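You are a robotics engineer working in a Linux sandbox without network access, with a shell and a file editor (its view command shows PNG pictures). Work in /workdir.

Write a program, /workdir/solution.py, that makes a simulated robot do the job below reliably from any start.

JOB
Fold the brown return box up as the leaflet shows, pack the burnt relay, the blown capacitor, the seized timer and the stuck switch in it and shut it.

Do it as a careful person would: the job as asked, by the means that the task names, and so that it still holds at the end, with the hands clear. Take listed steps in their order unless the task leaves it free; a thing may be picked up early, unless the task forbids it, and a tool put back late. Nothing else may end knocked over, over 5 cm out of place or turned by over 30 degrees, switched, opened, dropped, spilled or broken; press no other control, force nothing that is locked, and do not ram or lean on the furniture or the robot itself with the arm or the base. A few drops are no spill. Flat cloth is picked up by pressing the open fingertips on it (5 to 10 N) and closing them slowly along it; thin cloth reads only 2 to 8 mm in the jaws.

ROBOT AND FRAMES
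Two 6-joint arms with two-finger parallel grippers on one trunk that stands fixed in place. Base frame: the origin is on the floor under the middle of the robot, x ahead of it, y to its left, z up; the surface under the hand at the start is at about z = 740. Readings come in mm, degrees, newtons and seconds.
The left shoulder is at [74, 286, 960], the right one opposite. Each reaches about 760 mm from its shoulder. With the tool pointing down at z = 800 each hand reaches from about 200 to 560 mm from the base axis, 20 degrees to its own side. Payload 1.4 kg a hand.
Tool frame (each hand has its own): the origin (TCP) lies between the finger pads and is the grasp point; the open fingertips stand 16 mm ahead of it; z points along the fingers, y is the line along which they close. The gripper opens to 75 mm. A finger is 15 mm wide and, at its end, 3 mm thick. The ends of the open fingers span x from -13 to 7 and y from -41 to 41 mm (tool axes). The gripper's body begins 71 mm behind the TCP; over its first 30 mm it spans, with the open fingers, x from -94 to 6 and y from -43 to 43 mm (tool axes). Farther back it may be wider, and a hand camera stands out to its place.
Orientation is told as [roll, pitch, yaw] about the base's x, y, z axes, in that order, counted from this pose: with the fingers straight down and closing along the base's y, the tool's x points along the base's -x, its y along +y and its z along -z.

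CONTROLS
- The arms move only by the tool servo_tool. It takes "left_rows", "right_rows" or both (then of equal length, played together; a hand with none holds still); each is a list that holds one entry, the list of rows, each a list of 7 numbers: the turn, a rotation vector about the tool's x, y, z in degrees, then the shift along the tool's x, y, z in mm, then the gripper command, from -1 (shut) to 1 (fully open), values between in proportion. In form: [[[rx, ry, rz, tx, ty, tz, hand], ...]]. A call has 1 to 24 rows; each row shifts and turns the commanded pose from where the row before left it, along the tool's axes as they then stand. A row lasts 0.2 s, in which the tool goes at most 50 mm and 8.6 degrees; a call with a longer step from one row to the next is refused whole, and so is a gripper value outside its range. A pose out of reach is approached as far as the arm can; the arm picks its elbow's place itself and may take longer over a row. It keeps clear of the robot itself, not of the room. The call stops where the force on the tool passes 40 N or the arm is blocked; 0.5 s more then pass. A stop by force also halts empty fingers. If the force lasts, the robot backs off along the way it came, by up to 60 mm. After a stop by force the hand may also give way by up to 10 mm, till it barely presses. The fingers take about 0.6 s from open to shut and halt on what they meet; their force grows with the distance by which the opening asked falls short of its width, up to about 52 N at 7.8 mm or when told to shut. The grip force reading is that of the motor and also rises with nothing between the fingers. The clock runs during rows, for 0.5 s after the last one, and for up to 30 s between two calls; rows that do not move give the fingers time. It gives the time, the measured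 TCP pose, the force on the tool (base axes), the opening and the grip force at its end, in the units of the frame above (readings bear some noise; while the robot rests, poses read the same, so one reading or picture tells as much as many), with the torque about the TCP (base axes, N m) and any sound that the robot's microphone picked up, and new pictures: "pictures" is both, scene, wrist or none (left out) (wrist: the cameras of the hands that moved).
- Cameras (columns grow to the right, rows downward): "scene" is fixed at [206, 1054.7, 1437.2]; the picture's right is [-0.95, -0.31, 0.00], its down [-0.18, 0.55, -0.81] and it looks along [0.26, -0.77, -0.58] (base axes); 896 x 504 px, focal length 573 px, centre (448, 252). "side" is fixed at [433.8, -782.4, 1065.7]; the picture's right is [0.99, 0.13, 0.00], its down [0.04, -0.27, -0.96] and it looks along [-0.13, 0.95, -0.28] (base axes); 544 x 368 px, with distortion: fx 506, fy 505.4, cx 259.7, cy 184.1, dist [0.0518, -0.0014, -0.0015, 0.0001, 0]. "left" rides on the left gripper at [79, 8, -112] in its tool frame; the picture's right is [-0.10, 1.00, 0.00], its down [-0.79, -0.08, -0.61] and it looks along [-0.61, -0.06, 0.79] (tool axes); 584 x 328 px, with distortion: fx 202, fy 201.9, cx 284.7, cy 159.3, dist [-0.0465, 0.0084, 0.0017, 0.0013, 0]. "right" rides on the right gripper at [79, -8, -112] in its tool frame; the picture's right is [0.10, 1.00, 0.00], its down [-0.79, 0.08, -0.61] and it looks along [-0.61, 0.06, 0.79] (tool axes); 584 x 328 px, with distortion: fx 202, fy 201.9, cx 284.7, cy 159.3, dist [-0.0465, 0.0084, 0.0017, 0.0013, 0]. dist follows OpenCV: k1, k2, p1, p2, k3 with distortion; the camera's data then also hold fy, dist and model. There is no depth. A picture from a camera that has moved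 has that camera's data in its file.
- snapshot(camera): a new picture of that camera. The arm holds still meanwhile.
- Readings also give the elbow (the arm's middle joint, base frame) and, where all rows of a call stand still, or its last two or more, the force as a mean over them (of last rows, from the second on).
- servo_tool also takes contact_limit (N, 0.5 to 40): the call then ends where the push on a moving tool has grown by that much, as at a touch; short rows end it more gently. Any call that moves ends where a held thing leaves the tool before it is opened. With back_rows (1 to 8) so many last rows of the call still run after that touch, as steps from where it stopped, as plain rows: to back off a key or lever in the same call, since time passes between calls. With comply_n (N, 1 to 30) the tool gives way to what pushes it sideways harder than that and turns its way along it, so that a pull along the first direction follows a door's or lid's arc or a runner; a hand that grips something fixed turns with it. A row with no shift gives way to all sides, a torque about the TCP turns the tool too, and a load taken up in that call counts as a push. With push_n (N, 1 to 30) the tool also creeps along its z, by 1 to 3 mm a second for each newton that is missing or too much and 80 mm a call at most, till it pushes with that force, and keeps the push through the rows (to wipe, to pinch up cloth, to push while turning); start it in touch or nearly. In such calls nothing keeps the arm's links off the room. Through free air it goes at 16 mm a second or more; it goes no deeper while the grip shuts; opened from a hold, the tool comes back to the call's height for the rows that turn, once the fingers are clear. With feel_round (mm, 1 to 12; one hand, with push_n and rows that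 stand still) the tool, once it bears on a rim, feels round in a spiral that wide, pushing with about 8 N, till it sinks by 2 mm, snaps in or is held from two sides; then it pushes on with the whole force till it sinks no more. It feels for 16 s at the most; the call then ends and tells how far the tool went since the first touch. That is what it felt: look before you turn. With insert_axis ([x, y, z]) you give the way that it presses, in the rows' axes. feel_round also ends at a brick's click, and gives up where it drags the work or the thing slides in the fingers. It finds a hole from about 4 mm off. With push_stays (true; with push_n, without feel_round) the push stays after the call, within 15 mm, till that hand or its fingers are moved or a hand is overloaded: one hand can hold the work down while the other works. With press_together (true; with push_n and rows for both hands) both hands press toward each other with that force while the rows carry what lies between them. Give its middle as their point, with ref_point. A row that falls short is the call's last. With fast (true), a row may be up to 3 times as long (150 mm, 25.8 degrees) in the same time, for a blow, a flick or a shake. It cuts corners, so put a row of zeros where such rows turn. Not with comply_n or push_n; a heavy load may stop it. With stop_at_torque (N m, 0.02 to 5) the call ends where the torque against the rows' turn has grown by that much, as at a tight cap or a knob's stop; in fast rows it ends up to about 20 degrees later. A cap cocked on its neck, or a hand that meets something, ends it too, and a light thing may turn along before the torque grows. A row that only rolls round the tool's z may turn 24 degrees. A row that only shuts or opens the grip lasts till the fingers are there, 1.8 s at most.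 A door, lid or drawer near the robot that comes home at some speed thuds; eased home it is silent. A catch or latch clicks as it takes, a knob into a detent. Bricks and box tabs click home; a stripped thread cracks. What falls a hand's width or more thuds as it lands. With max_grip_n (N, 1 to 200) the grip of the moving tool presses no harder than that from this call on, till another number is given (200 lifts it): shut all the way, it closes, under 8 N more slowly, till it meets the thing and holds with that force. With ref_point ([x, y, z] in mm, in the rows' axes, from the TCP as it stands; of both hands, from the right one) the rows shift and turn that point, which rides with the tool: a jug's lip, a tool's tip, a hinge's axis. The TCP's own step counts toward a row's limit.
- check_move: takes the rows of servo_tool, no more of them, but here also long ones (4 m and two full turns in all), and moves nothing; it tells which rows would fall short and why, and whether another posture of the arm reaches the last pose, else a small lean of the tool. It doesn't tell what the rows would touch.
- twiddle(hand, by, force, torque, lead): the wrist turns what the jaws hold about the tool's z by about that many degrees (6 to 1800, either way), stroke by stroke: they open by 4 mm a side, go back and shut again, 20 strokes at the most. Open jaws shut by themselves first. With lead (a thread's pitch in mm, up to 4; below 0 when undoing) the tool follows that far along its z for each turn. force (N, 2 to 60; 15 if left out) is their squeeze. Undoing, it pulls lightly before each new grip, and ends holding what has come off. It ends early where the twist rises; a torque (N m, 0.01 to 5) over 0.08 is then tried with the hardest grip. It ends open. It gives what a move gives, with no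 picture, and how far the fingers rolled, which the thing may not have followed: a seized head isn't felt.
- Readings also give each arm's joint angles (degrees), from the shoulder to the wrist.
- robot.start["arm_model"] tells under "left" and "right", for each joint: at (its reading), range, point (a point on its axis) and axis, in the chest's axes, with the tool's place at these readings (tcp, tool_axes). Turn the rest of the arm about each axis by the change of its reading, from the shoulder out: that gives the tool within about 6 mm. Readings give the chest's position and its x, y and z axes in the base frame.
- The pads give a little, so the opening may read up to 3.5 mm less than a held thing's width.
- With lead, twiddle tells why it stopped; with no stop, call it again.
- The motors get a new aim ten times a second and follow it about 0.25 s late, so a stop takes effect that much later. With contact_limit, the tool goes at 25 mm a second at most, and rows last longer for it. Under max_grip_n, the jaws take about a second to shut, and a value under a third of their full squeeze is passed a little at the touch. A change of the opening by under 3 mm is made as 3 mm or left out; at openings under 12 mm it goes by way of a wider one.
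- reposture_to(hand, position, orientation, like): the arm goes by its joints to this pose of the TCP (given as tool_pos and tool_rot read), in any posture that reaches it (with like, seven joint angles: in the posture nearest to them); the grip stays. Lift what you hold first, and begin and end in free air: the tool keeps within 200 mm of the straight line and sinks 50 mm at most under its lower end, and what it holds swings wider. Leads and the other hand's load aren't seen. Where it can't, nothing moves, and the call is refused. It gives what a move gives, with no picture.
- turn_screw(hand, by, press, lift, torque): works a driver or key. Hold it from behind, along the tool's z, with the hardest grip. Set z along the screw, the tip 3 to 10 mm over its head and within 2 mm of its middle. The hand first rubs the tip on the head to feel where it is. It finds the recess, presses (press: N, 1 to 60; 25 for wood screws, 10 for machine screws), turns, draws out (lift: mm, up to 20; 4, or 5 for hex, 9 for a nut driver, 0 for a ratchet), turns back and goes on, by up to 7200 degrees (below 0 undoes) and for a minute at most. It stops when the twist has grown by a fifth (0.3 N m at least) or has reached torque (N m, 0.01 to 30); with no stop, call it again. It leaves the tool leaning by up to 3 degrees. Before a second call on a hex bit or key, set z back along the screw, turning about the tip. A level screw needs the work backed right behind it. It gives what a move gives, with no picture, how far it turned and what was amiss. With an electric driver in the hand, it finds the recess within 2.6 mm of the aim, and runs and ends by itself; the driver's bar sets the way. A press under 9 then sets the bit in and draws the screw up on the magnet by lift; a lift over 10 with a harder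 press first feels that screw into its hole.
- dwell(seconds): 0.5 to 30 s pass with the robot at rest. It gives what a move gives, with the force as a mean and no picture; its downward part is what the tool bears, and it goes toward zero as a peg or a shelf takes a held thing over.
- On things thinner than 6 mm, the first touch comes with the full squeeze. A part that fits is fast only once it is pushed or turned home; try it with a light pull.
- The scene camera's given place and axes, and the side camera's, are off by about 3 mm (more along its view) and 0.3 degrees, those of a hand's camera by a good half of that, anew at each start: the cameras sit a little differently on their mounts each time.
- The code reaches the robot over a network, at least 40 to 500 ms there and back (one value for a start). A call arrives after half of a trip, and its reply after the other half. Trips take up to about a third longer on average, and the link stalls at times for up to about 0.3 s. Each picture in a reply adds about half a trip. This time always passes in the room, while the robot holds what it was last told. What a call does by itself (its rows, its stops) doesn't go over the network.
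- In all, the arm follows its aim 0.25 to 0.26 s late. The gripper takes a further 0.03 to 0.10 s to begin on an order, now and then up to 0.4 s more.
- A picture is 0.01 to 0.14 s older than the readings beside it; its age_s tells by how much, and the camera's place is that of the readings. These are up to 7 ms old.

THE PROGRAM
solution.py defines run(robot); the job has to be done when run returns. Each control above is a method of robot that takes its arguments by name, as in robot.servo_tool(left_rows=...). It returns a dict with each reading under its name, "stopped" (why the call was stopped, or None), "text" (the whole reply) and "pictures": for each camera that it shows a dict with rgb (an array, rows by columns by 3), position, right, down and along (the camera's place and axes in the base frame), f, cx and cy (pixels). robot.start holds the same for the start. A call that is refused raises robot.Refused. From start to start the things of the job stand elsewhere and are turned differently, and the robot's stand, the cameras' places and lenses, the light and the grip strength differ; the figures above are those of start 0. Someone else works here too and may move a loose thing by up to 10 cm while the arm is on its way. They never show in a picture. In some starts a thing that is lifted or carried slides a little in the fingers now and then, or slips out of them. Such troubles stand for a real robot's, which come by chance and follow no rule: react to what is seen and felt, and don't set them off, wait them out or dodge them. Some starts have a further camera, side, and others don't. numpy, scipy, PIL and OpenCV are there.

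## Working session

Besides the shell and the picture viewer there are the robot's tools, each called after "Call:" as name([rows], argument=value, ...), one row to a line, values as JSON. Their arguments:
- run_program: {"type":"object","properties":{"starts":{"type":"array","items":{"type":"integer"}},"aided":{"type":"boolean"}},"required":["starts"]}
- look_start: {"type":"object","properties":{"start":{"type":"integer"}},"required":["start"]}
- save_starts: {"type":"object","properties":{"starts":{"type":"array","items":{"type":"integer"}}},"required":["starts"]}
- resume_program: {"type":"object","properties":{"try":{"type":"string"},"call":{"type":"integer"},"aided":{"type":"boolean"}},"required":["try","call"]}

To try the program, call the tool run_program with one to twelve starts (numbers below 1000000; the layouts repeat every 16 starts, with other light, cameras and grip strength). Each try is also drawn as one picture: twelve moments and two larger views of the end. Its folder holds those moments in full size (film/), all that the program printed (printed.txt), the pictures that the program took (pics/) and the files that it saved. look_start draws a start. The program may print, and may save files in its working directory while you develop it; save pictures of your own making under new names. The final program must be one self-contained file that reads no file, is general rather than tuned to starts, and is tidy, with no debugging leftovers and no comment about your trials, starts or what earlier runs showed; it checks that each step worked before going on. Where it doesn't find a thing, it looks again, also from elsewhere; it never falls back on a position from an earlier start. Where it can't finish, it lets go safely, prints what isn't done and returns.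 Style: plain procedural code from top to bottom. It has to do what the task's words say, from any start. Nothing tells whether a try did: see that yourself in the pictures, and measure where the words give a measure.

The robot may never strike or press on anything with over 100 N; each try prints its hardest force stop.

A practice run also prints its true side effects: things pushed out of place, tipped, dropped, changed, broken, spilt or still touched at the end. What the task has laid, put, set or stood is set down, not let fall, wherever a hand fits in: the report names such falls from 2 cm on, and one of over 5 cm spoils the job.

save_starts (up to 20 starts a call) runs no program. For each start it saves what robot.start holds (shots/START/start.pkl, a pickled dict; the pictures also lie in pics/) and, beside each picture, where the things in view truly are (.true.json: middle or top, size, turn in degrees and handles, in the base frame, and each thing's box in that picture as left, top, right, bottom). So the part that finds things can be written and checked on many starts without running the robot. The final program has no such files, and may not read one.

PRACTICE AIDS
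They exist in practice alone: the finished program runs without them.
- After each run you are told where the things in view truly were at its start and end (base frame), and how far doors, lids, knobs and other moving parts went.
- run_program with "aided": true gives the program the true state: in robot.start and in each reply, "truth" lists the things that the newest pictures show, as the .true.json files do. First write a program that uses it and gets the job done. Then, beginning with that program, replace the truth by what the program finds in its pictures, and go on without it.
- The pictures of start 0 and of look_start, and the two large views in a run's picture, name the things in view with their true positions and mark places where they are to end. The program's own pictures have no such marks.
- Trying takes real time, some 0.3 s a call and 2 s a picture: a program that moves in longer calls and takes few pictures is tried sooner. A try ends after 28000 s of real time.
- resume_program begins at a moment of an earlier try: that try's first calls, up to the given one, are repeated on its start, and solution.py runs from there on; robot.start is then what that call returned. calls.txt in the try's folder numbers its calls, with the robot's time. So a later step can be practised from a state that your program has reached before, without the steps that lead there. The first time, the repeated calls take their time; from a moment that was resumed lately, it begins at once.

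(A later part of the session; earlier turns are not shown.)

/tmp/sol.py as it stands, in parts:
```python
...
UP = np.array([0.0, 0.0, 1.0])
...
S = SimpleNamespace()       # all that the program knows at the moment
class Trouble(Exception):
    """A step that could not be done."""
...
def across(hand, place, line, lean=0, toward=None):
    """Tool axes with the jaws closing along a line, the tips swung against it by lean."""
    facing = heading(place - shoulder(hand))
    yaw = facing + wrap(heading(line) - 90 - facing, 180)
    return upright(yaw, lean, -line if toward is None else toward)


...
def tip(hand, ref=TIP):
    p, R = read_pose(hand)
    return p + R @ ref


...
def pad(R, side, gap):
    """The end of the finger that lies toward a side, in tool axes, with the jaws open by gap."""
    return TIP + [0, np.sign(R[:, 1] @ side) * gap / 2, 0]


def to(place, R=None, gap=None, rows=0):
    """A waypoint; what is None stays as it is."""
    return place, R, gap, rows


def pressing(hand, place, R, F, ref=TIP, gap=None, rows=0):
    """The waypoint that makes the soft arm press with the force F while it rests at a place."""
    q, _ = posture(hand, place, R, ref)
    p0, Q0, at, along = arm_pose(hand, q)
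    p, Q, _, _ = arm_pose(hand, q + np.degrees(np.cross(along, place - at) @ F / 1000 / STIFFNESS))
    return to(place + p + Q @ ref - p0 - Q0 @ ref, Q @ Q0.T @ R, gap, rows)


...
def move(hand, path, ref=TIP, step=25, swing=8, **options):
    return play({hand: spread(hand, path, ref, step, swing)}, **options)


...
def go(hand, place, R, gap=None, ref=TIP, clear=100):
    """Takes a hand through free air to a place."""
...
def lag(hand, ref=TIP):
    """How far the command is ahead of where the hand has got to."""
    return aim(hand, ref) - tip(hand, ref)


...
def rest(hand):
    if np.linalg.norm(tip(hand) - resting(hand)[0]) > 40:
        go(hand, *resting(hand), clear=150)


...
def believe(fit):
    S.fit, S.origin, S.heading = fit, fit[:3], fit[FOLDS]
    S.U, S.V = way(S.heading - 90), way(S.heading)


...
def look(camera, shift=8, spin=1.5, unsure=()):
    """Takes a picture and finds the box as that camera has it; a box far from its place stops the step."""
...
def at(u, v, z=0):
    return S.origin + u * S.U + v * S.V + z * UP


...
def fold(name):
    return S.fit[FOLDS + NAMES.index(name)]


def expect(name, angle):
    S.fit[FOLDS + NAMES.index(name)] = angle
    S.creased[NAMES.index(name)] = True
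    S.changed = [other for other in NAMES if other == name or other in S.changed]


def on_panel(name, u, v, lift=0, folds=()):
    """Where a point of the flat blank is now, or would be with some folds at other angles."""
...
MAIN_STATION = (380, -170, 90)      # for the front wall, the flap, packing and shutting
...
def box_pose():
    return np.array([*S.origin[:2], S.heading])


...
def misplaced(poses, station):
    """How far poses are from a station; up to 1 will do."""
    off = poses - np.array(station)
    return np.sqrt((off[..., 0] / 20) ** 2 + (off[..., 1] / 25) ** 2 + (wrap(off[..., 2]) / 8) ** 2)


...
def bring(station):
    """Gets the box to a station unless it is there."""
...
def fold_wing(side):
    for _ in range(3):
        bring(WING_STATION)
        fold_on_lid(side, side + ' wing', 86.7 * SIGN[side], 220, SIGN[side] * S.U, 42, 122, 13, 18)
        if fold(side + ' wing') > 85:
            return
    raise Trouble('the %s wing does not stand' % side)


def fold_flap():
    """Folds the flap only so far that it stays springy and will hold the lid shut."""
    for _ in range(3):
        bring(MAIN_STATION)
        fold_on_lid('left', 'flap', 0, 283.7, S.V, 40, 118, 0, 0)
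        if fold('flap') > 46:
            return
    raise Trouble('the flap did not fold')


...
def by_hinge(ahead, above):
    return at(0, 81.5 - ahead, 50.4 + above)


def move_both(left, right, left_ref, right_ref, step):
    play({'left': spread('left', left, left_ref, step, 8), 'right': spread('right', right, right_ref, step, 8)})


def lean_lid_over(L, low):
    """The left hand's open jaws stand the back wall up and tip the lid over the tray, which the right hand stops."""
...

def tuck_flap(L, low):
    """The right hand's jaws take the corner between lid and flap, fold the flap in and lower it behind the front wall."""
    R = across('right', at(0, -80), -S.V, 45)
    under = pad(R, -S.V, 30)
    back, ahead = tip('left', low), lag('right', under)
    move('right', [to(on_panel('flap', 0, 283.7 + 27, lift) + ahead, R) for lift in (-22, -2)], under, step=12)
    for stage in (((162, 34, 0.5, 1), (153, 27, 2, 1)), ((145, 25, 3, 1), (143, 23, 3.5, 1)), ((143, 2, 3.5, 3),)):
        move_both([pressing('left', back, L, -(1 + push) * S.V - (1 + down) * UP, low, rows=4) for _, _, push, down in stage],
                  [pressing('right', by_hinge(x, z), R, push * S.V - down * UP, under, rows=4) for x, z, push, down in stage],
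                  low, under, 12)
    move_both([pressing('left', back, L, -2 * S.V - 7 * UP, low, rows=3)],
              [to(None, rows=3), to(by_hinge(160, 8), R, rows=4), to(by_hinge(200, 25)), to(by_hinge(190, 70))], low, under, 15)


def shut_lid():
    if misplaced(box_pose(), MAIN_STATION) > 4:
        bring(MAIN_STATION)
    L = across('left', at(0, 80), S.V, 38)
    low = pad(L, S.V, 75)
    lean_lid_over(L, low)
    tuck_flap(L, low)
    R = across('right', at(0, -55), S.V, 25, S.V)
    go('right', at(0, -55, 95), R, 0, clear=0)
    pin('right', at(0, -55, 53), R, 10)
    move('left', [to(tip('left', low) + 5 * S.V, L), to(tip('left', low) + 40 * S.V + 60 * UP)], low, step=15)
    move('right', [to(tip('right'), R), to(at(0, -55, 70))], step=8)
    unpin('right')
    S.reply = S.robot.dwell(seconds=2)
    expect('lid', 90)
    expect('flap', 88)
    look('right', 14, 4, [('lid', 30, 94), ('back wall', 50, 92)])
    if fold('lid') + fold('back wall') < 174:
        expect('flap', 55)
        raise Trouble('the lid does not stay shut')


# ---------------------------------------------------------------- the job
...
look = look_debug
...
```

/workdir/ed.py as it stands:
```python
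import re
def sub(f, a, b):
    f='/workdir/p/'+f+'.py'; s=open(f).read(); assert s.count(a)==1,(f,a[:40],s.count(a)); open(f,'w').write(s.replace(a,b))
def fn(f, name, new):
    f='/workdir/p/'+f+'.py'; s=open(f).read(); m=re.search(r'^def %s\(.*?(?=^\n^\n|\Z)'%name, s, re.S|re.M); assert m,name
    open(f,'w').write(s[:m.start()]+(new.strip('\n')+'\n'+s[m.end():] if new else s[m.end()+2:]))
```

Call:
resume_program(try="057_start104", call=405, aided=true)

```text
start 104: the program ran to its end; ended at 863 s after 76 calls; force stops 0; side effects: none; picture: runs/058_start104/film.png
truly, at the start (base frame, mm): brown return box middle [312.0, 97.0, 741.0], turned -94.0 degrees; burnt relay middle [457.0, -112.0, 750.0], turned 40.0 degrees; brown return box inside top [314.0, 97.0, 743.0], turned -94.0 degrees; blown capacitor middle [372.0, -146.0, 750.0], turned 150.0 degrees; seized timer middle [378.0, -219.0, 751.0], turned -89.0 degrees; stuck switch middle [259.0, -134.0, 750.0], turned 139.0 degrees; brown return box back wall middle [418.0, 89.0, 741.0], turned to -0.0 degrees (shut 90.0, open 0.0); brown return box right side middle [303.0, -18.0, 741.0], turned to 0.0 degrees (shut 90.0, open 0.0); brown return box front wall middle [206.0, 106.0, 741.0], turned to -0.0 degrees (shut 90.0, open 0.0); brown return box left side middle [321.0, 213.0, 741.0], turned to 0.0 degrees (shut 90.0, open 0.0); brown return box wall top middle [178.0, 108.0, 741.0], turned to -0.0 degrees (shut 90.0, open 0.0); brown return box right back ear middle [409.0, -26.0, 741.0], turned to 0.0 degrees (shut 90.0, open 0.0); brown return box left back ear middle [426.0, 205.0, 741.0], turned to 0.0 degrees (shut 90.0, open 0.0); brown return box right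 front ear middle [196.0, -10.0, 741.0], turned to -0.0 degrees (shut 90.0, open 0.0); brown return box left front ear middle [214.0, 221.0, 741.0], turned to -0.0 degrees (shut 90.0, open 0.0); brown return box inner wall middle [151.0, 110.0, 741.0], turned to -0.0 degrees (shut 90.0, open 0.0)
truly, at the end (base frame, mm): brown return box middle [376.0, -169.0, 741.0], turned -7.0 degrees; burnt relay middle [542.0, -331.0, 750.0], turned -3.0 degrees; brown return box inside top [376.0, -167.0, 743.0], turned -7.0 degrees; blown capacitor middle [622.0, -260.0, 750.0], turned 176.0 degrees; seized timer middle [550.0, -261.0, 751.0], turned -4.0 degrees; stuck switch middle [625.0, -331.0, 750.0], turned -3.0 degrees; brown return box left front ear middle [305.0, -239.0, 766.0], turned to 89.6 degrees (shut 90.0, open 0.0); brown return box wall top middle [366.0, -247.0, 791.0], turned to 89.4 degrees (shut 90.0, open 0.0); brown return box front wall middle [366.0, -250.0, 766.0], turned to 89.4 degrees (shut 90.0, open 0.0); brown return box inner wall middle [367.0, -243.0, 766.0], turned to 89.8 degrees (shut 90.0, open 0.0); brown return box lid flap middle [367.0, -239.0, 764.0], turned to 84.7 degrees (shut 90.0, open 0.0); brown return box left side middle [285.0, -158.0, 766.0], turned to 90.9 degrees (shut 90.0, open 0.0); brown return box left lid wing middle [290.0, -154.0, 768.0], turned to 91.7 degrees (shut 90.0, open 0.0); brown return box lid middle [376.0, -162.0, 787.0], turned to 94.9 degrees (shut 90.0, open 0.0); brown return box right lid wing middle [461.0, -174.0, 768.0], turned to 95.3 degrees (shut 90.0, open 0.0); brown return box right side middle [466.0, -180.0, 766.0], turned to 90.5 degrees (shut 90.0, open 0.0)
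truly, parts that move: brown return box back wall turns from 90 (shut) to 0 (open) degrees: -0 at the start, -0 to 90.5 on the way, 87.6 at the end; brown return box right side turns from 90 (shut) to 0 (open) degrees: 0 at the start, 0 to 91.2 on the way, 90.5 at the end; brown return box front wall turns from 90 (shut) to 0 (open) degrees: -0 at the start, -0 to 89.4 on the way, 89.4 at the end; brown return box left side turns from 90 (shut) to 0 (open) degrees: 0 at the start, 0 to 90.9 on the way, 90.9 at the end; brown return box wall top turns from 90 (shut) to 0 (open) degrees: -0 at the start, -0 to 89.6 on the way, 89.4 at the end; brown return box right back ear turns from 90 (shut) to 0 (open) degrees: 0 at the start, 0 to 90.1 on the way, 89.5 at the end; brown return box left back ear turns from 90 (shut) to 0 (open) degrees: 0 at the start, 0 to 90.2 on the way, 89.5 at the end; brown return box right front ear turns from 90 (shut) to 0 (open) degrees: -0 at the start, -0 to 89.6 on the way, 89.6 at the end
The box is folded, packed and shut.
14:405/63s 15:444/20s 17:455/37s  real 733
```

```bash
cd /workdir; ./lg 058_start104 405 540 all | cut -c1-230
```

```text
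406 go L(-462,-110,194) e(1,2,5) F(0,0,-1)
407 go R(89,3,78) e(-2,3,0) F(-1,1,0) o40
408 r: RS=91 RBe=85 RFe=90 WT=90 IW=90 FW=89 BW=15 LBe=87 RW=96 LS=91 box(310,-45,741,-2) |   box(308,-41,739,-1) 0.89
409 take_wall R(90,0,28) e(-4,3,0) F(0,1,1) o40
410 grip R(90,-2,26) e(-3,2,-2) F(1,0,0) o2
411 slide R(125,167,30) e(0,1,-1) F(1,-3,0) o2
412 release R(126,166,80) e(1,0,-4) F(0,0,0) o30
413 r:  box(380,-169,741,85) |   box(383,-169,738,87) 0.98
414 go_both L(3,352,74) e(3,0,7) F(-2,0,0) R(5,201,89) e(5,1,1) F(-3,-2,1)
415 r: LW=92 box(380,-169,741,85) |   box(382,-163,742,87) 0.97
416 l:  box(380,-169,741,85) |   box(389,-166,743,87) 0.97
417 get_under L(1,350,2) e(5,-1,12) F(-1,2,4)
418 get_under L(2,294,8) e(2,2,2) F(1,0,1)
419 pin R(-6,199,-1) e(28,43,50) F(-1,-3,14)
420 sweep L(1,300,14) e(0,7,-16) F(2,1,-5)
421 sweep L(0,297,23) e(-1,13,-12) F(-3,3,-3)
422 sweep L(-1,289,27) e(-2,16,-8) F(0,3,-1)
423 sweep L(-1,280,30) e(-3,16,-2) F(1,3,0)
424 sweep L(-1,277,28) e(-1,18,3) F(-3,4,2)
425 sweep L(-1,275,28) e(-1,19,4) F(-3,4,2)
426 sweep L(-1,275,28) e(-1,19,4) F(-1,5,2)
427 sweep L(0,329,90) e(0,0,1) F(2,-1,0)
428 unpin R(-4,202,95) e(2,0,-6) F(0,0,0)
429 l: FL=48 box(377,-173,741,85) |  FL=45 box(392,-171,742,87) 0.94
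430 go_both L(3,351,74) e(3,-1,7) F(0,0,1) R(1,202,91) e(1,2,3) F(0,1,1)
431 r:  box(377,-173,741,85) |   box(383,-168,742,87) 0.95
432 l:  box(377,-173,741,85) |  WT=85 box(390,-164,741,87) 0.92
433 get_under L(0,349,5) e(5,-3,14) F(1,0,3)
434 get_under L(1,294,10) e(1,1,2) F(0,1,-1)
435 pin R(-4,194,2) e(28,44,49) F(-2,-1,13)
436 sweep L(1,293,24) e(0,4,-1) F(-1,1,0)
437 sweep L(0,288,31) e(-1,7,-2) F(2,1,-2)
438 sweep L(-1,280,33) e(-2,10,1) F(-2,2,0)
439 sweep L(-1,276,32) e(-1,14,5) F(-1,3,2)
440 sweep L(-1,274,32) e(-1,15,5) F(-2,4,1)
441 sweep L(-1,274,31) e(-1,15,5) F(-1,3,1)
442 sweep L(0,328,93) e(1,-1,1) F(-1,0,-2)
443 unpin R(-6,194,97) e(2,-1,-7) F(0,0,-1)
444 l:  box(377,-173,741,85) |  WT=83 box(394,-170,743,88) 0.94
===== 15 raise the back wall after call 444
445 go_both L(2,349,97) e(2,-1,7) F(0,0,0) R(1,7,80) e(1,2,2) F(0,1,1)
446 r: LFe=90 box(377,-173,741,85) |  FW=94 WT=85 box(376,-174,742,87) 0.96
447 pin R(-1,3,-1) e(12,20,23) F(0,0,13)
448 l:  box(377,-173,741,85) |  FW=94 WT=84 box(391,-166,742,87) 0.92
449 raise_back L(2,255,34) e(2,0,3) F(2,0,0) FL=50 IW=90 FW=89 WT=90 LS=91 RS=91 LFe=90 LBe=87 RBe=85 box(377,-173,741,85 t0)
450 raise_back L(3,91,73) e(3,6,3) F(-1,3,1) LID=5 BW=77 IW=90 FW=89 WT=90 RBe=89 LS=91 RW=96 RS=90 LBe=89 box(377,-173,741,85 t0)
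451 raise_back L(4,73,71) e(4,10,1) F(-4,6,1) LID=7 BW=90 IW=90 RBe=90 FW=89 WT=90 LS=91 RS=90 RW=96 LBe=90 box(377,-173,741,85 t0)
452 raise_back L(-2,281,91) e(-2,1,1) F(1,0,-1) FL=50 IW=90 FW=89 WT=90 LS=91 RS=90 LBe=88 BW=33 RBe=86 box(377,-173,741,85 t0)
453 unpin R(-15,-2,99) e(0,2,-5) F(-1,0,0)
454 r: BW=33 box(377,-173,741,85) |  FW=94 WT=85 BW=32 box(376,-172,742,87) 0.90
455 go L(-188,583,191) e(4,-1,4) F(2,0,1)
===== 17 shut the lid after call 455
456 go_both L(2,350,67) e(2,0,7) F(0,-1,1) o74 R(0,-137,76) e(0,3,1) F(-1,1,1)
457 r:  box(377,-173,741,85) |  WT=85 box(373,-175,740,86) 0.83
458 l:  box(377,-173,741,85) |  WT=85 box(385,-168,740,88) 0.94
459 move_both L(2,255,60) e(2,2,7) F(-2,0,1) o74 R(-14,-95,23) e(0,2,-4) F(0,0,-1) FW=89 WT=90 IW=90 LFe=90 FL=50 LW=92 LS=91 RS=90 RW=96 BW=35 box(376,-177,741,85 t0)
460 move_both L(4,52,60) e(7,6,8) F(-4,3,1) o74 R(-15,-95,25) e(0,-5,-6) F(1,-2,0) FW=89 WT=89 IW=90 BW=90 LID=61 RBe=90 FL=50 LBe=90 RW=96 RS=90 LW=92 box(375,-178,741,84 t0)
461 move_both L(5,53,62) e(3,0,10) F(-2,1,2) o74 R(-15,-144,117) e(-2,2,-5) F(0,1,0) o30 BW=90 LID=59 RBe=90 FL=50 LBe=90 WT=89 RW=96 LW=92 RS=90 FW=89 IW=90 box(376,-178,741,84 t0)
462 r: BW=90 LID=59 RBe=90 LBe=90 box(376,-178,741,84) |  BW=91 LID=58 LBe=88 RBe=85 box(370,-176,740,87) 0.84
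463 tuck_flap R(2,-69,137) e(0,1,1) F(0,0,1) o30
464 move_both L(19,59,63) e(2,7,1) F(-2,4,0) o75 R(0,-60,89) e(2,-4,0) F(0,-2,1) o30 FL=74 BW=90 WT=89 LID=71 RBe=90 IW=90 FW=89 LBe=90 RW=96 RS=90 box(376,-169,741,83 t0)
465 move_both L(19,61,63) e(2,16,-5) F(0,3,1) o75 R(1,-50,83) e(3,-8,-5) F(0,-3,1) o30 FL=91 WT=89 BW=86 LID=77 IW=90 FW=89 RBe=89 LBe=89 RW=96 RS=90 box(376,-169,741,83 t0)
466 move_both L(20,61,61) e(5,12,4) F(1,3,2) o75 R(1,-51,61) e(4,-7,1) F(0,-5,2) o30 FL=92 WT=89 BW=87 IW=90 FW=89 LID=84 RBe=89 LBe=89 RW=96 RS=90 LW=92 box(376,-168,741,83 t0)
467 move_both L(16,68,44) e(6,-2,11) F(-1,0,0) o74 R(-2,-97,127) e(-2,1,-4) F(1,0,-1) o30 BW=87 LID=85 RBe=89 LBe=89 WT=89 FL=92 RW=96 RS=90 LW=92 FW=89 box(376,-168,741,83 t0)
468 go R(1,-52,93) e(1,3,-2) F(2,-1,-1)
469 pin R(1,-58,44) e(5,13,12) F(-2,2,7)
470 shut_lid L(18,109,109) e(2,-1,4) F(2,-1,0) o74 WT=89 IW=90 FW=89 FL=85 LFe=90 LID=95 BW=88 RBe=90 LBe=90 RW=95 box(376,-169,741,83 t0)
471 shut_lid R(-1,-54,66) e(-1,1,-4) F(-1,0,-1) WT=89 IW=90 FW=89 FL=85 LFe=90 LID=95 BW=88 RBe=90 LBe=90 LW=92 box(376,-169,741,83 t0)
472 unpin R(-1,-53,147) e(-1,2,-6) F(-1,0,-1)
474 r: LID=95 FL=85 box(376,-169,741,83) |  LID=84 FL=88 RBe=84 box(368,-178,739,86) 0.91
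480 go L(-194,584,195) e(2,0,4) F(2,0,1) o55
481 go R(-133,-249,187) e(1,4,-4) F(1,0,1)
##### The box is folded, packed and shut.
##### 14:405/63s 15:444/20s 17:455/37s  real 733
```

```bash
cd /workdir && ls runs/058_start104/pics/*.png | tail -14 | xargs -n1 basename | tr '\n' ' '; python3 - <<'E'
import cv2,glob,numpy as np
f=cv2.imread('/workdir/runs/058_start104/film.png'); top=f[620:980]
fs=sorted(glob.glob('/workdir/runs/058_start104/pics/*_right.png'))
a=[cv2.resize(cv2.imread(x),(640,360)) for x in (fs[-9],fs[-3])]
cv2.imwrite('/workdir/v/sv.png',np.vstack([top,np.hstack(a)]))
E
```

```text
522_left.png 522_right.png 523_left.png 523_right.png 524_left.png 524_right.png 525_left.png 525_right.png 528_left.png 529_right.png 532_right.png 534_right.png 536_right.png 537_scene.png 
```

View /workdir/v/sv.png

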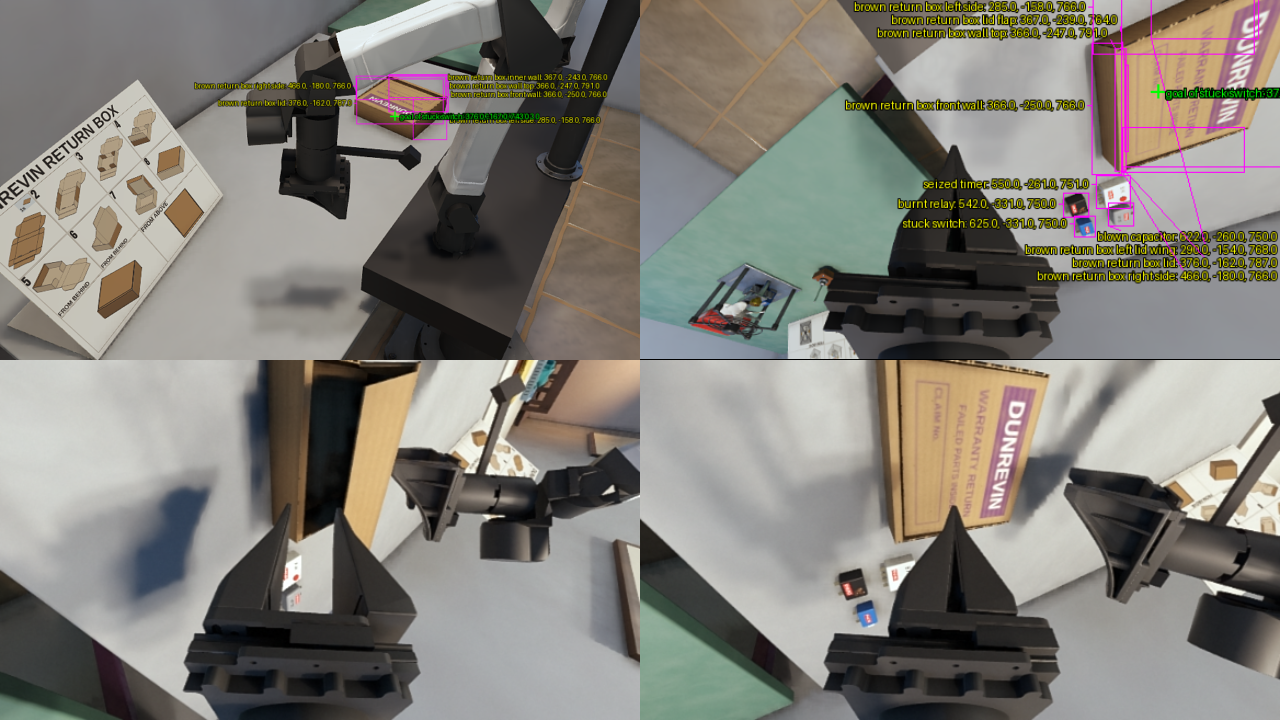

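```bash
cd /workdir && python3 - <<'E'
from ed import *
fn('e_fold','tuck_flap','''def tuck_flap(L, low):
    """The right hand's jaws take the corner between lid and flap, fold the flap in and lower it behind the front wall."""
    R = across('right', at(0, -80), -S.V, 45)
    under = pad(R, -S.V, 30)
    back, ahead = tip('left', low), lag('right', under)
    move('right', [to(on_panel('flap', 0, 283.7 + 27, lift) + ahead, R) for lift in (-22, -2)], under, step=12)
    for stage in (((162, 34, 0.5, 1), (153, 27, 2, 1)), ((145, 25, 3, 1), (143, 24, 3.5, 1)), ((142, 23, 3.5, 1), (142, 2, 3.5, 3))):
        given = (tip('left', low) - back) @ S.V
        move_both([pressing('left', back, L, -(1 + push) * S.V - (1 + down) * UP, low, rows=4) for _, _, push, down in stage],
                  [pressing('right', by_hinge(x - given, z), R, push * S.V - down * UP, under, rows=4)
                   for x, z, push, down in stage], low, under, 12)
    move_both([pressing('left', back, L, -2 * S.V - 7 * UP, low, rows=3)],
              [to(None, rows=3), to(by_hinge(160, 8), R, rows=4), to(by_hinge(200, 25)), to(by_hinge(190, 70))], low, under, 15)
    believe(np.r_[at(0, given), S.fit[3:]])
''')
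fn('e_fold','shut_lid','''def shut_lid():
    if misplaced(box_pose(), MAIN_STATION) > 4:
        bring(MAIN_STATION)
    L = across('left', at(0, 80), S.V, 38)
    low = pad(L, S.V, 75)
    lean_lid_over(L, low)
    tuck_flap(L, low)
    R, rim = across('right', at(0, -67), S.V), at(0, -67, 52)
    go('right', rim + 45 * UP, R, 22, clear=0)
    ahead = lag('right') * [1, 1, 0]
    move('right', [to(rim + ahead), pressing('right', rim + ahead, R, -10 * UP)], step=8)
    down = tip('right')[2] < rim[2] + 12
    move('left', [to(tip('left', low) + 5 * S.V, L), to(tip('left', low) + 40 * S.V + 60 * UP)], low, step=15)
    move('right', [to(rim + ahead, R), to(rim + 20 * UP, rows=3), to(rim + 95 * UP - 20 * S.V, R, 75)], step=15)
    rest('left')
    expect('lid', 90)
    expect('flap', 88)
    look('right', 14, 4, [('lid', 30, 94), ('back wall', 50, 92)])
    if not down or fold('lid') + fold('back wall') < 164:
        expect('flap', 55)
        raise Trouble('the lid does not stay shut')
''')
sub('e_fold',"if fold('flap') > 46:","if fold('flap') > 37:")
sub('e_fold',"""            return
    raise Trouble('the %s wing does not stand' % side)""","""            return
    if fold(side + ' wing') < 78:
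        raise Trouble('the %s wing does not stand' % side)""")
E
sed -i 's/< 1000/< 1150/' x_lift.py
python3 build.py extra=x_lift.py out=/tmp/sol.py; python3 mock2.py 8 2>&1 | tail -5 | cut -c1-250; python3 build.py extra=x_lift.py pics=roll_front,seat_tabs,move_both tries=3
```

```text
1974 lines
layout 8 [312.  97.  -4.] 4
The box is folded, packed and shut.
0:0/0s 1:0/97s 2:49/106s 3:116/19s 4:127/23s 5:143/24s 6:159/28s 7:174/27s 8:189/27s 9:204/27s 10:219/84s 11:265/12s 12:273/37s 13:294/21s 14:308/39s 15:329/20s 16:339/83s 17:390/42s  real 7
time 719.4000000000012 calls 409 pics 80 pushes 1
1974 lines
```

Call:
run_program(starts=[130,140,149,160,164,166,167,169,170,173,174,175], aided=true)

```text
start 130: the program ran to its end; ended at 905 s after 457 calls; force stops 0; side effects: none; picture: runs/059_start130/film.png
truly, at the start (base frame, mm): brown return box middle [365.0, 168.0, 741.0], turned -93.0 degrees; burnt relay middle [273.0, -108.0, 750.0], turned -148.0 degrees; brown return box inside top [366.0, 168.0, 743.0], turned -93.0 degrees; blown capacitor middle [329.0, -195.0, 750.0], turned -169.0 degrees; seized timer middle [500.0, -142.0, 751.0], turned 125.0 degrees; stuck switch middle [399.0, -243.0, 750.0], turned 108.0 degrees; brown return box right front ear middle [252.0, 57.0, 741.0], turned to -0.0 degrees (shut 90.0, open 0.0); brown return box right side middle [359.0, 52.0, 741.0], turned to 0.0 degrees (shut 90.0, open 0.0); brown return box front wall middle [258.0, 173.0, 741.0], turned to -0.0 degrees (shut 90.0, open 0.0); brown return box wall top middle [231.0, 174.0, 741.0], turned to -0.0 degrees (shut 90.0, open 0.0); brown return box inner wall middle [203.0, 175.0, 741.0], turned to 0.0 degrees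 (shut 90.0, open 0.0); brown return box right back ear middle [465.0, 47.0, 741.0], turned to 0.0 degrees (shut 90.0, open 0.0); brown return box back wall middle [471.0, 163.0, 741.0], turned to -0.0 degrees (shut 90.0, open 0.0); brown return box left front ear middle [263.0, 289.0, 741.0], turned to -0.0 degrees (shut 90.0, open 0.0); brown return box left side middle [370.0, 284.0, 741.0], turned to 0.0 degrees (shut 90.0, open 0.0); brown return box right lid wing middle [570.0, 52.0, 741.0], turned to 0.0 degrees (shut 90.0, open 0.0)
truly, at the end (base frame, mm): brown return box middle [315.0, -30.0, 741.0], turned -90.0 degrees; burnt relay middle [620.0, -332.0, 750.0], turned -90.0 degrees; brown return box inside top [317.0, -30.0, 743.0], turned -90.0 degrees; blown capacitor middle [548.0, -333.0, 750.0], turned -179.0 degrees; seized timer middle [614.0, -260.0, 751.0], turned 1.0 degrees; stuck switch middle [549.0, -259.0, 750.0], turned 0.0 degrees; brown return box right side middle [315.0, -121.0, 766.0], turned to 91.4 degrees (shut 90.0, open 0.0); brown return box right front ear middle [237.0, -92.0, 765.0], turned to 89.6 degrees (shut 90.0, open 0.0); leaflet middle [592.0, 571.0, 873.0], turned -98.0 degrees; brown return box right back ear middle [395.0, -93.0, 765.0], turned to 86.0 degrees (shut 90.0, open 0.0); brown return box left side middle [315.0, 62.0, 766.0], turned to 89.1 degrees (shut 90.0, open 0.0); brown return box wall top middle [236.0, -30.0, 791.0], turned to 88.1 degrees (shut 90.0, open 0.0); brown return box left front ear middle [236.0, 33.0, 766.0], turned to 89.6 degrees (shut 90.0, open 0.0); brown return box front wall middle [233.0, -30.0, 766.0], turned to 89.4 degrees (shut 90.0, open 0.0); brown return box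 inner wall middle [240.0, -30.0, 767.0], turned to 91.0 degrees (shut 90.0, open 0.0); brown return box right lid wing middle [517.0, -129.0, 789.0], turned to 49.3 degrees (shut 90.0, open 0.0)
truly, parts that move: brown return box right front ear turns from 90 (shut) to 0 (open) degrees: -0 at the start, -78.9 to 172 on the way, 89.6 at the end; brown return box right side turns from 90 (shut) to 0 (open) degrees: 0 at the start, 0 to 161.9 on the way, 91.4 at the end; brown return box front wall turns from 90 (shut) to 0 (open) degrees: -0 at the start, -0 to 91.2 on the way, 89.4 at the end; brown return box wall top turns from 90 (shut) to 0 (open) degrees: -0 at the start, -0.1 to 97.7 on the way, 88.1 at the end; brown return box inner wall turns from 90 (shut) to 0 (open) degrees: 0 at the start, -0.1 to 110.7 on the way, 91 at the end; brown return box right back ear turns from 90 (shut) to 0 (open) degrees: 0 at the start, -78.9 to 172 on the way, 86 at the end; brown return box back wall turns from 90 (shut) to 0 (open) degrees: -0 at the start, -0 to 54.8 on the way, 15.4 at the end; brown return box left front ear turns from 90 (shut) to 0 (open) degrees: -0 at the start, -74 to 172 on the way, 89.6 at the end
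Trouble when trying to raise the left side: the right hand was stopped on its way.
Trouble when trying to fold the front wall: the inner wall did not roll in.
Trouble when trying to fold the left wing: the right hand could not hold the card down.
Trouble when trying to fold the left wing: the box has been moved.
Trouble when trying to fold the left wing: the box has been moved.
Not done: fold the left wing, fold the flap, raise the back wall, pack the parts, shut the lid.
0:0/0s 1:0/142s 2:62/106s 3:126/20s 4:137/71s 5:176/55s 6:211/33s 7:226/33s 8:241/34s 9:257/32s 10:272/157s 11:345/13s 12:354/41s 13:375/152s FAILED  real 4457

start 140: the program ran to its end; ended at 217 s after 110 calls; force stops 0; side effects: none; picture: runs/059_start140/film.png
truly, at the start (base frame, mm): brown return box middle [482.0, 32.0, 741.0], turned -162.0 degrees; burnt relay middle [267.0, -26.0, 750.0], turned 99.0 degrees; brown return box inside top [483.0, 30.0, 743.0], turned -162.0 degrees; blown capacitor middle [252.0, -307.0, 750.0], turned 177.0 degrees; seized timer middle [395.0, -328.0, 751.0], turned 80.0 degrees; stuck switch middle [311.0, -240.0, 750.0], turned 14.0 degrees; brown return box inner wall middle [433.0, 186.0, 741.0], turned to 0.0 degrees (shut 90.0, open 0.0); brown return box right lid wing middle [446.0, -201.0, 741.0], turned to 0.0 degrees (shut 90.0, open 0.0); brown return box right back ear middle [404.0, -104.0, 741.0], turned to 0.0 degrees (shut 90.0, open 0.0); brown return box wall top middle [442.0, 160.0, 741.0], turned to -0.0 degrees (shut 90.0, open 0.0); brown return box right front ear middle [339.0, 99.0, 741.0], turned to -0.0 degrees (shut 90.0, open 0.0); brown return box front wall middle [450.0, 133.0,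 741.0], turned to -0.0 degrees (shut 90.0, open 0.0); leaflet middle [641.0, 500.0, 873.0], turned -79.0 degrees; brown return box lid middle [545.0, -165.0, 741.0], turned to 0.0 degrees (shut 90.0, open 0.0); brown return box right side middle [372.0, -3.0, 741.0], turned to 0.0 degrees (shut 90.0, open 0.0); brown return box lid flap middle [575.0, -257.0, 741.0], turned to 0.0 degrees (shut 90.0, open 0.0)
truly, at the end (base frame, mm): brown return box middle [405.0, -5.0, 742.0], turned -92.0 degrees; burnt relay middle [191.0, -116.0, 750.0], turned 93.0 degrees; brown return box inside top [407.0, -5.0, 743.0], turned -92.0 degrees; blown capacitor middle [631.0, -257.0, 750.0], turned -95.0 degrees; seized timer middle [546.0, -330.0, 751.0], turned -5.0 degrees; stuck switch middle [619.0, -329.0, 750.0], turned -2.0 degrees; brown return box right front ear middle [293.0, -117.0, 742.0], turned to 0.0 degrees (shut 90.0, open 0.0); brown return box left front ear middle [302.0, 115.0, 742.0], turned to 0.0 degrees (shut 90.0, open 0.0); brown return box right side middle [401.0, -121.0, 742.0], turned to -0.0 degrees (shut 90.0, open 0.0); brown return box left side middle [410.0, 111.0, 742.0], turned to -0.0 degrees (shut 90.0, open 0.0); leaflet middle [641.0, 500.0, 873.0], turned -79.0 degrees
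truly, parts that move: brown return box inner wall turns from 90 (shut) to 0 (open) degrees: 0 at the start, 0 to 0 on the way, 0 at the end; brown return box right lid wing turns from 90 (shut) to 0 (open) degrees: 0 at the start, 0 to 0 on the way, 0 at the end; brown return box right back ear turns from 90 (shut) to 0 (open) degrees: 0 at the start, 0 to 0 on the way, 0 at the end; brown return box wall top turns from 90 (shut) to 0 (open) degrees: -0 at the start, -0 to -0 on the way, 0 at the end; brown return box right front ear turns from 90 (shut) to 0 (open) degrees: -0 at the start, -0 to -0 on the way, 0 at the end; brown return box front wall turns from 90 (shut) to 0 (open) degrees: -0 at the start, -0 to -0 on the way, -0 at the end; brown return box lid turns from 90 (shut) to 0 (open) degrees: 0 at the start, 0 to 0 on the way, 0 at the end; brown return box right side turns from 90 (shut) to 0 (open) degrees: 0 at the start, 0 to 0 on the way, -0 at the end
Trouble when trying to clear the table: the right hand was stopped on its way.
Trouble when trying to clear the table: the right hand was stopped on its way.
Trouble when trying to clear the table: the right hand was stopped on its way.
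Not done: clear the table, bend the left side, bend the right side, raise the left side, raise the right side,
0:0/0s 1:0/213s FAILED  real 756

start 149: the program ran to its end; ended at 1474 s after 650 calls; force stops 0; side effects: none; picture: runs/059_start149/film.png
truly, at the start (base frame, mm): brown return box middle [414.0, 271.0, 741.0], turned 53.0 degrees; burnt relay middle [538.0, -138.0, 750.0], turned -152.0 degrees; brown return box inside top [413.0, 272.0, 743.0], turned 53.0 degrees; blown capacitor middle [316.0, -166.0, 750.0], turned 126.0 degrees; seized timer middle [339.0, 56.0, 751.0], turned 178.0 degrees; stuck switch middle [296.0, -6.0, 750.0], turned -161.0 degrees; brown return box left side middle [345.0, 178.0, 741.0], turned to 0.0 degrees (shut 90.0, open 0.0); brown return box left front ear middle [431.0, 114.0, 741.0], turned to -0.0 degrees (shut 90.0, open 0.0); brown return box left back ear middle [260.0, 241.0, 741.0], turned to 0.0 degrees (shut 90.0, open 0.0); brown return box front wall middle [499.0, 208.0, 741.0], turned to -0.0 degrees (shut 90.0, open 0.0); brown return box back wall middle [329.0, 334.0, 741.0], turned to -0.0 degrees (shut 90.0, open 0.0); brown return box wall top middle [522.0, 191.0, 741.0], turned to -0.0 degrees (shut 90.0, open 0.0); brown return box inner wall middle [544.0, 175.0, 741.0], turned to 0.0 degrees (shut 90.0, open 0.0); brown return box left lid wing middle [182.0, 311.0, 741.0], turned to 0.0 degrees (shut 90.0, open 0.0); brown return box right side middle [483.0, 364.0, 741.0], turned to 0.0 degrees (shut 90.0, open 0.0); brown return box lid middle [247.0, 394.0, 741.0], turned to 0.0 degrees (shut 90.0, open 0.0)
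truly, at the end (base frame, mm): brown return box middle [414.0, 271.0, 741.0], turned 53.0 degrees; burnt relay middle [532.0, -332.0, 750.0], turned 176.0 degrees; brown return box inside top [413.0, 272.0, 743.0], turned 53.0 degrees; blown capacitor middle [245.0, -226.0, 750.0], turned 130.0 degrees; seized timer middle [605.0, -264.0, 751.0], turned 178.0 degrees; stuck switch middle [590.0, -332.0, 750.0], turned 180.0 degrees; brown return box lid middle [247.0, 394.0, 741.0], turned to 0.0 degrees (shut 90.0, open 0.0); brown return box lid flap middle [170.0, 452.0, 741.0], turned to 0.0 degrees (shut 90.0, open 0.0); brown return box right lid wing middle [308.0, 481.0, 741.0], turned to 0.0 degrees (shut 90.0, open 0.0); brown return box left lid wing middle [182.0, 311.0, 741.0], turned to 0.0 degrees (shut 90.0, open 0.0); brown return box back wall middle [329.0, 334.0, 741.0], turned to -0.0 degrees (shut 90.0, open 0.0); brown return box right back ear middle [398.0, 427.0, 741.0], turned to 0.0 degrees (shut 90.0, open 0.0); brown return box left back ear middle [260.0, 241.0, 741.0], turned to 0.0 degrees (shut 90.0, open 0.0); brown return box right side middle [483.0, 364.0, 741.0], turned to 0.0 degrees (shut 90.0, open 0.0); brown return box left side middle [345.0, 178.0, 741.0], turned to 0.0 degrees (shut 90.0, open 0.0); brown return box front wall middle [499.0, 208.0, 741.0], turned to -0.0 degrees (shut 90.0, open 0.0)
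truly, parts that move: brown return box left side turns from 90 (shut) to 0 (open) degrees: 0 at the start, 0 to 0 on the way, 0 at the end; brown return box left front ear turns from 90 (shut) to 0 (open) degrees: -0 at the start, -0 to -0 on the way, -0 at the end; brown return box left back ear turns from 90 (shut) to 0 (open) degrees: 0 at the start, 0 to 0 on the way, 0 at the end; brown return box front wall turns from 90 (shut) to 0 (open) degrees: -0 at the start, -0 to -0 on the way, -0 at the end; brown return box back wall turns from 90 (shut) to 0 (open) degrees: -0 at the start, -0 to -0 on the way, -0 at the end; brown return box wall top turns from 90 (shut) to 0 (open) degrees: -0 at the start, -0 to -0 on the way, -0 at the end; brown return box inner wall turns from 90 (shut) to 0 (open) degrees: 0 at the start, 0 to 0 on the way, 0 at the end; brown return box left lid wing turns from 90 (shut) to 0 (open) degrees: 0 at the start, 0 to 0 on the way, 0 at the end
Trouble when trying to clear the table: only 3 of the parts were found.
Trouble when trying to clear the table: only 3 of the parts were found.
Trouble when trying to clear the table: only 3 of the parts were found.
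Not done: clear the table, bend the left side, bend the right side, raise the left side, raise the right side,
0:0/0s 1:0/1466s FAILED  real 4855

start 160: the program ran to its end; ended at 120 s after 64 calls; force stops 0; side effects: none; picture: runs/059_start160/film.png
truly, at the start (base frame, mm): brown return box middle [341.0, 112.0, 741.0], turned -86.0 degrees; burnt relay middle [310.0, -73.0, 750.0], turned 96.0 degrees; brown return box inside top [342.0, 112.0, 743.0], turned -86.0 degrees; blown capacitor middle [442.0, -248.0, 750.0], turned -79.0 degrees; seized timer middle [530.0, -114.0, 751.0], turned 115.0 degrees; stuck switch middle [207.0, -96.0, 750.0], turned -111.0 degrees; brown return box right side middle [348.0, -4.0, 741.0], turned to 0.0 degrees (shut 90.0, open 0.0); brown return box front wall middle [235.0, 105.0, 741.0], turned to -0.0 degrees (shut 90.0, open 0.0); brown return box wall top middle [207.0, 104.0, 741.0], turned to -0.0 degrees (shut 90.0, open 0.0); brown return box inner wall middle [179.0, 102.0, 741.0], turned to 0.0 degrees (shut 90.0, open 0.0); brown return box right front ear middle [241.0, -11.0, 741.0], turned to -0.0 degrees (shut 90.0, open 0.0); brown return box right back ear middle [454.0, 3.0, 741.0], turned to 0.0 degrees (shut 90.0, open 0.0); brown return box left front ear middle [226.0, 221.0, 741.0], turned to -0.0 degrees (shut 90.0, open 0.0); brown return box left side middle [333.0, 228.0, 741.0], turned to 0.0 degrees (shut 90.0, open 0.0); brown return box back wall middle [447.0, 119.0, 741.0], turned to -0.0 degrees (shut 90.0, open 0.0); brown return box right lid wing middle [557.0, 20.0, 741.0], turned to 0.0 degrees (shut 90.0, open 0.0)
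truly, at the end (base frame, mm): brown return box middle [341.0, 112.0, 741.0], turned -86.0 degrees; burnt relay middle [618.0, -333.0, 750.0], turned 3.0 degrees; brown return box inside top [342.0, 112.0, 743.0], turned -86.0 degrees; blown capacitor middle [545.0, -334.0, 750.0], turned -177.0 degrees; seized timer middle [618.0, -260.0, 751.0], turned 3.0 degrees; stuck switch middle [207.0, -96.0, 750.0], turned -111.0 degrees; brown return box left front ear middle [226.0, 221.0, 741.0], turned to -0.0 degrees (shut 90.0, open 0.0); brown return box left side middle [333.0, 228.0, 741.0], turned to 0.0 degrees (shut 90.0, open 0.0); brown return box left back ear middle [439.0, 234.0, 741.0], turned to 0.0 degrees (shut 90.0, open 0.0); brown return box front wall middle [235.0, 105.0, 741.0], turned to -0.0 degrees (shut 90.0, open 0.0); brown return box wall top middle [207.0, 104.0, 741.0], turned to -0.0 degrees (shut 90.0, open 0.0); brown return box inner wall middle [179.0, 102.0, 741.0], turned to 0.0 degrees (shut 90.0, open 0.0); brown return box left lid wing middle [544.0, 231.0, 741.0], turned to 0.0 degrees (shut 90.0, open 0.0); brown return box back wall middle [447.0, 119.0, 741.0], turned to -0.0 degrees (shut 90.0, open 0.0)
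truly, parts that move: brown return box right side turns from 90 (shut) to 0 (open) degrees: 0 at the start, 0 to 0 on the way, 0 at the end; brown return box front wall turns from 90 (shut) to 0 (open) degrees: -0 at the start, -0 to -0 on the way, -0 at the end; brown return box wall top turns from 90 (shut) to 0 (open) degrees: -0 at the start, -0 to -0 on the way, -0 at the end; brown return box inner wall turns from 90 (shut) to 0 (open) degrees: 0 at the start, 0 to 0 on the way, 0 at the end; brown return box right front ear turns from 90 (shut) to 0 (open) degrees: -0 at the start, -0 to -0 on the way, -0 at the end; brown return box right back ear turns from 90 (shut) to 0 (open) degrees: 0 at the start, 0 to 0 on the way, 0 at the end; brown return box left front ear turns from 90 (shut) to 0 (open) degrees: -0 at the start, -0 to -0 on the way, -0 at the end; brown return box left side turns from 90 (shut) to 0 (open) degrees: 0 at the start, 0 to 0 on the way, 0 at the end
Trouble when trying to clear the table: the right hand was stopped on its way.
Trouble when trying to clear the table: the right hand was stopped on its way.
Trouble when trying to clear the table: the right hand was stopped on its way.
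Not done: clear the table, bend the left side, bend the right side, raise the left side, raise the right side,
0:0/0s 1:0/116s FAILED  real 455

start 164: the program ran to its end; ended at 193 s after 101 calls; force stops 0; side effects: none; picture: runs/059_start164/film.png
truly, at the start (base frame, mm): brown return box middle [395.0, 129.0, 741.0], turned -90.0 degrees; burnt relay middle [224.0, -179.0, 750.0], turned 71.0 degrees; brown return box inside top [397.0, 129.0, 743.0], turned -90.0 degrees; blown capacitor middle [380.0, -103.0, 750.0], turned -75.0 degrees; seized timer middle [334.0, -288.0, 751.0], turned -14.0 degrees; stuck switch middle [219.0, -88.0, 750.0], turned -77.0 degrees; brown return box front wall middle [289.0, 128.0, 741.0], turned to -0.0 degrees (shut 90.0, open 0.0); brown return box wall top middle [261.0, 128.0, 741.0], turned to -0.0 degrees (shut 90.0, open 0.0); brown return box inner wall middle [233.0, 128.0, 741.0], turned to 0.0 degrees (shut 90.0, open 0.0); brown return box right front ear middle [289.0, 12.0, 741.0], turned to -0.0 degrees (shut 90.0, open 0.0); brown return box right side middle [396.0, 13.0, 741.0], turned to 0.0 degrees (shut 90.0, open 0.0); brown return box left front ear middle [287.0, 244.0, 741.0], turned to -0.0 degrees (shut 90.0, open 0.0); brown return box left side middle [394.0, 245.0, 741.0], turned to 0.0 degrees (shut 90.0, open 0.0); brown return box back wall middle [501.0, 130.0, 741.0], turned to -0.0 degrees (shut 90.0, open 0.0); brown return box right back ear middle [502.0, 14.0, 741.0], turned to 0.0 degrees (shut 90.0, open 0.0); brown return box left back ear middle [500.0, 246.0, 741.0], turned to 0.0 degrees (shut 90.0, open 0.0)
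truly, at the end (base frame, mm): brown return box middle [395.0, 129.0, 741.0], turned -90.0 degrees; burnt relay middle [224.0, -179.0, 750.0], turned 71.0 degrees; brown return box inside top [397.0, 129.0, 743.0], turned -90.0 degrees; blown capacitor middle [618.0, -332.0, 750.0], turned -175.0 degrees; seized timer middle [334.0, -288.0, 751.0], turned -14.0 degrees; stuck switch middle [219.0, -88.0, 750.0], turned -77.0 degrees; brown return box left front ear middle [287.0, 244.0, 741.0], turned to -0.0 degrees (shut 90.0, open 0.0); brown return box left side middle [394.0, 245.0, 741.0], turned to 0.0 degrees (shut 90.0, open 0.0); brown return box inner wall middle [233.0, 128.0, 741.0], turned to 0.0 degrees (shut 90.0, open 0.0); brown return box wall top middle [261.0, 128.0, 741.0], turned to -0.0 degrees (shut 90.0, open 0.0); brown return box front wall middle [289.0, 128.0, 741.0], turned to -0.0 degrees (shut 90.0, open 0.0); brown return box left back ear middle [500.0, 246.0, 741.0], turned to 0.0 degrees (shut 90.0, open 0.0); leaflet middle [623.0, 511.0, 873.0], turned -100.0 degrees
truly, parts that move: brown return box front wall turns from 90 (shut) to 0 (open) degrees: -0 at the start, -0 to -0 on the way, -0 at the end; brown return box wall top turns from 90 (shut) to 0 (open) degrees: -0 at the start, -0 to -0 on the way, -0 at the end; brown return box inner wall turns from 90 (shut) to 0 (open) degrees: 0 at the start, 0 to 0 on the way, 0 at the end; brown return box right front ear turns from 90 (shut) to 0 (open) degrees: -0 at the start, -0 to -0 on the way, -0 at the end; brown return box right side turns from 90 (shut) to 0 (open) degrees: 0 at the start, 0 to 0 on the way, 0 at the end; brown return box left front ear turns from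 90 (shut) to 0 (open) degrees: -0 at the start, -0 to -0 on the way, -0 at the end; brown return box left side turns from 90 (shut) to 0 (open) degrees: 0 at the start, 0 to 0 on the way, 0 at the end; brown return box back wall turns from 90 (shut) to 0 (open) degrees: -0 at the start, -0 to -0 on the way, -0 at the end
Trouble when trying to clear the table: the right hand was stopped on its way.
Trouble when trying to clear the table: the right hand was stopped on its way.
Trouble when trying to clear the table: the right hand was stopped on its way.
Not done: clear the table, bend the left side, bend the right side, raise the left side, raise the right side,
0:0/0s 1:0/187s FAILED  real 606

start 166: the program ran to its end; ended at 1356 s after 659 calls; force stops 0; side effects: wr timer was dropped, not set down; seized timer was let fall 21 cm into its place; picture: runs/059_start166/film.png
truly, at the start (base frame, mm): brown return box middle [305.0, 264.0, 741.0], turned -109.0 degrees; burnt relay middle [305.0, -261.0, 750.0], turned 165.0 degrees; brown return box inside top [307.0, 264.0, 743.0], turned -109.0 degrees; blown capacitor middle [446.0, -33.0, 750.0], turned -112.0 degrees; seized timer middle [455.0, -112.0, 751.0], turned 8.0 degrees; stuck switch middle [277.0, -183.0, 750.0], turned 63.0 degrees; brown return box right side middle [268.0, 154.0, 741.0], turned to 0.0 degrees (shut 90.0, open 0.0); brown return box right front ear middle [166.0, 189.0, 741.0], turned to -0.0 degrees (shut 90.0, open 0.0); brown return box right back ear middle [368.0, 121.0, 741.0], turned to 0.0 degrees (shut 90.0, open 0.0); brown return box front wall middle [205.0, 299.0, 741.0], turned to -0.0 degrees (shut 90.0, open 0.0); brown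 return box back wall middle [406.0, 230.0, 741.0], turned to -0.0 degrees (shut 90.0, open 0.0); brown return box wall top middle [178.0, 308.0, 741.0], turned to -0.0 degrees (shut 90.0, open 0.0); brown return box right lid wing middle [471.0, 96.0, 741.0], turned to 0.0 degrees (shut 90.0, open 0.0); brown return box inner wall middle [153.0, 316.0, 741.0], turned to -0.0 degrees (shut 90.0, open 0.0); brown return box lid middle [502.0, 198.0, 741.0], turned to 0.0 degrees (shut 90.0, open 0.0); brown return box left side middle [343.0, 374.0, 741.0], turned to 0.0 degrees (shut 90.0, open 0.0)
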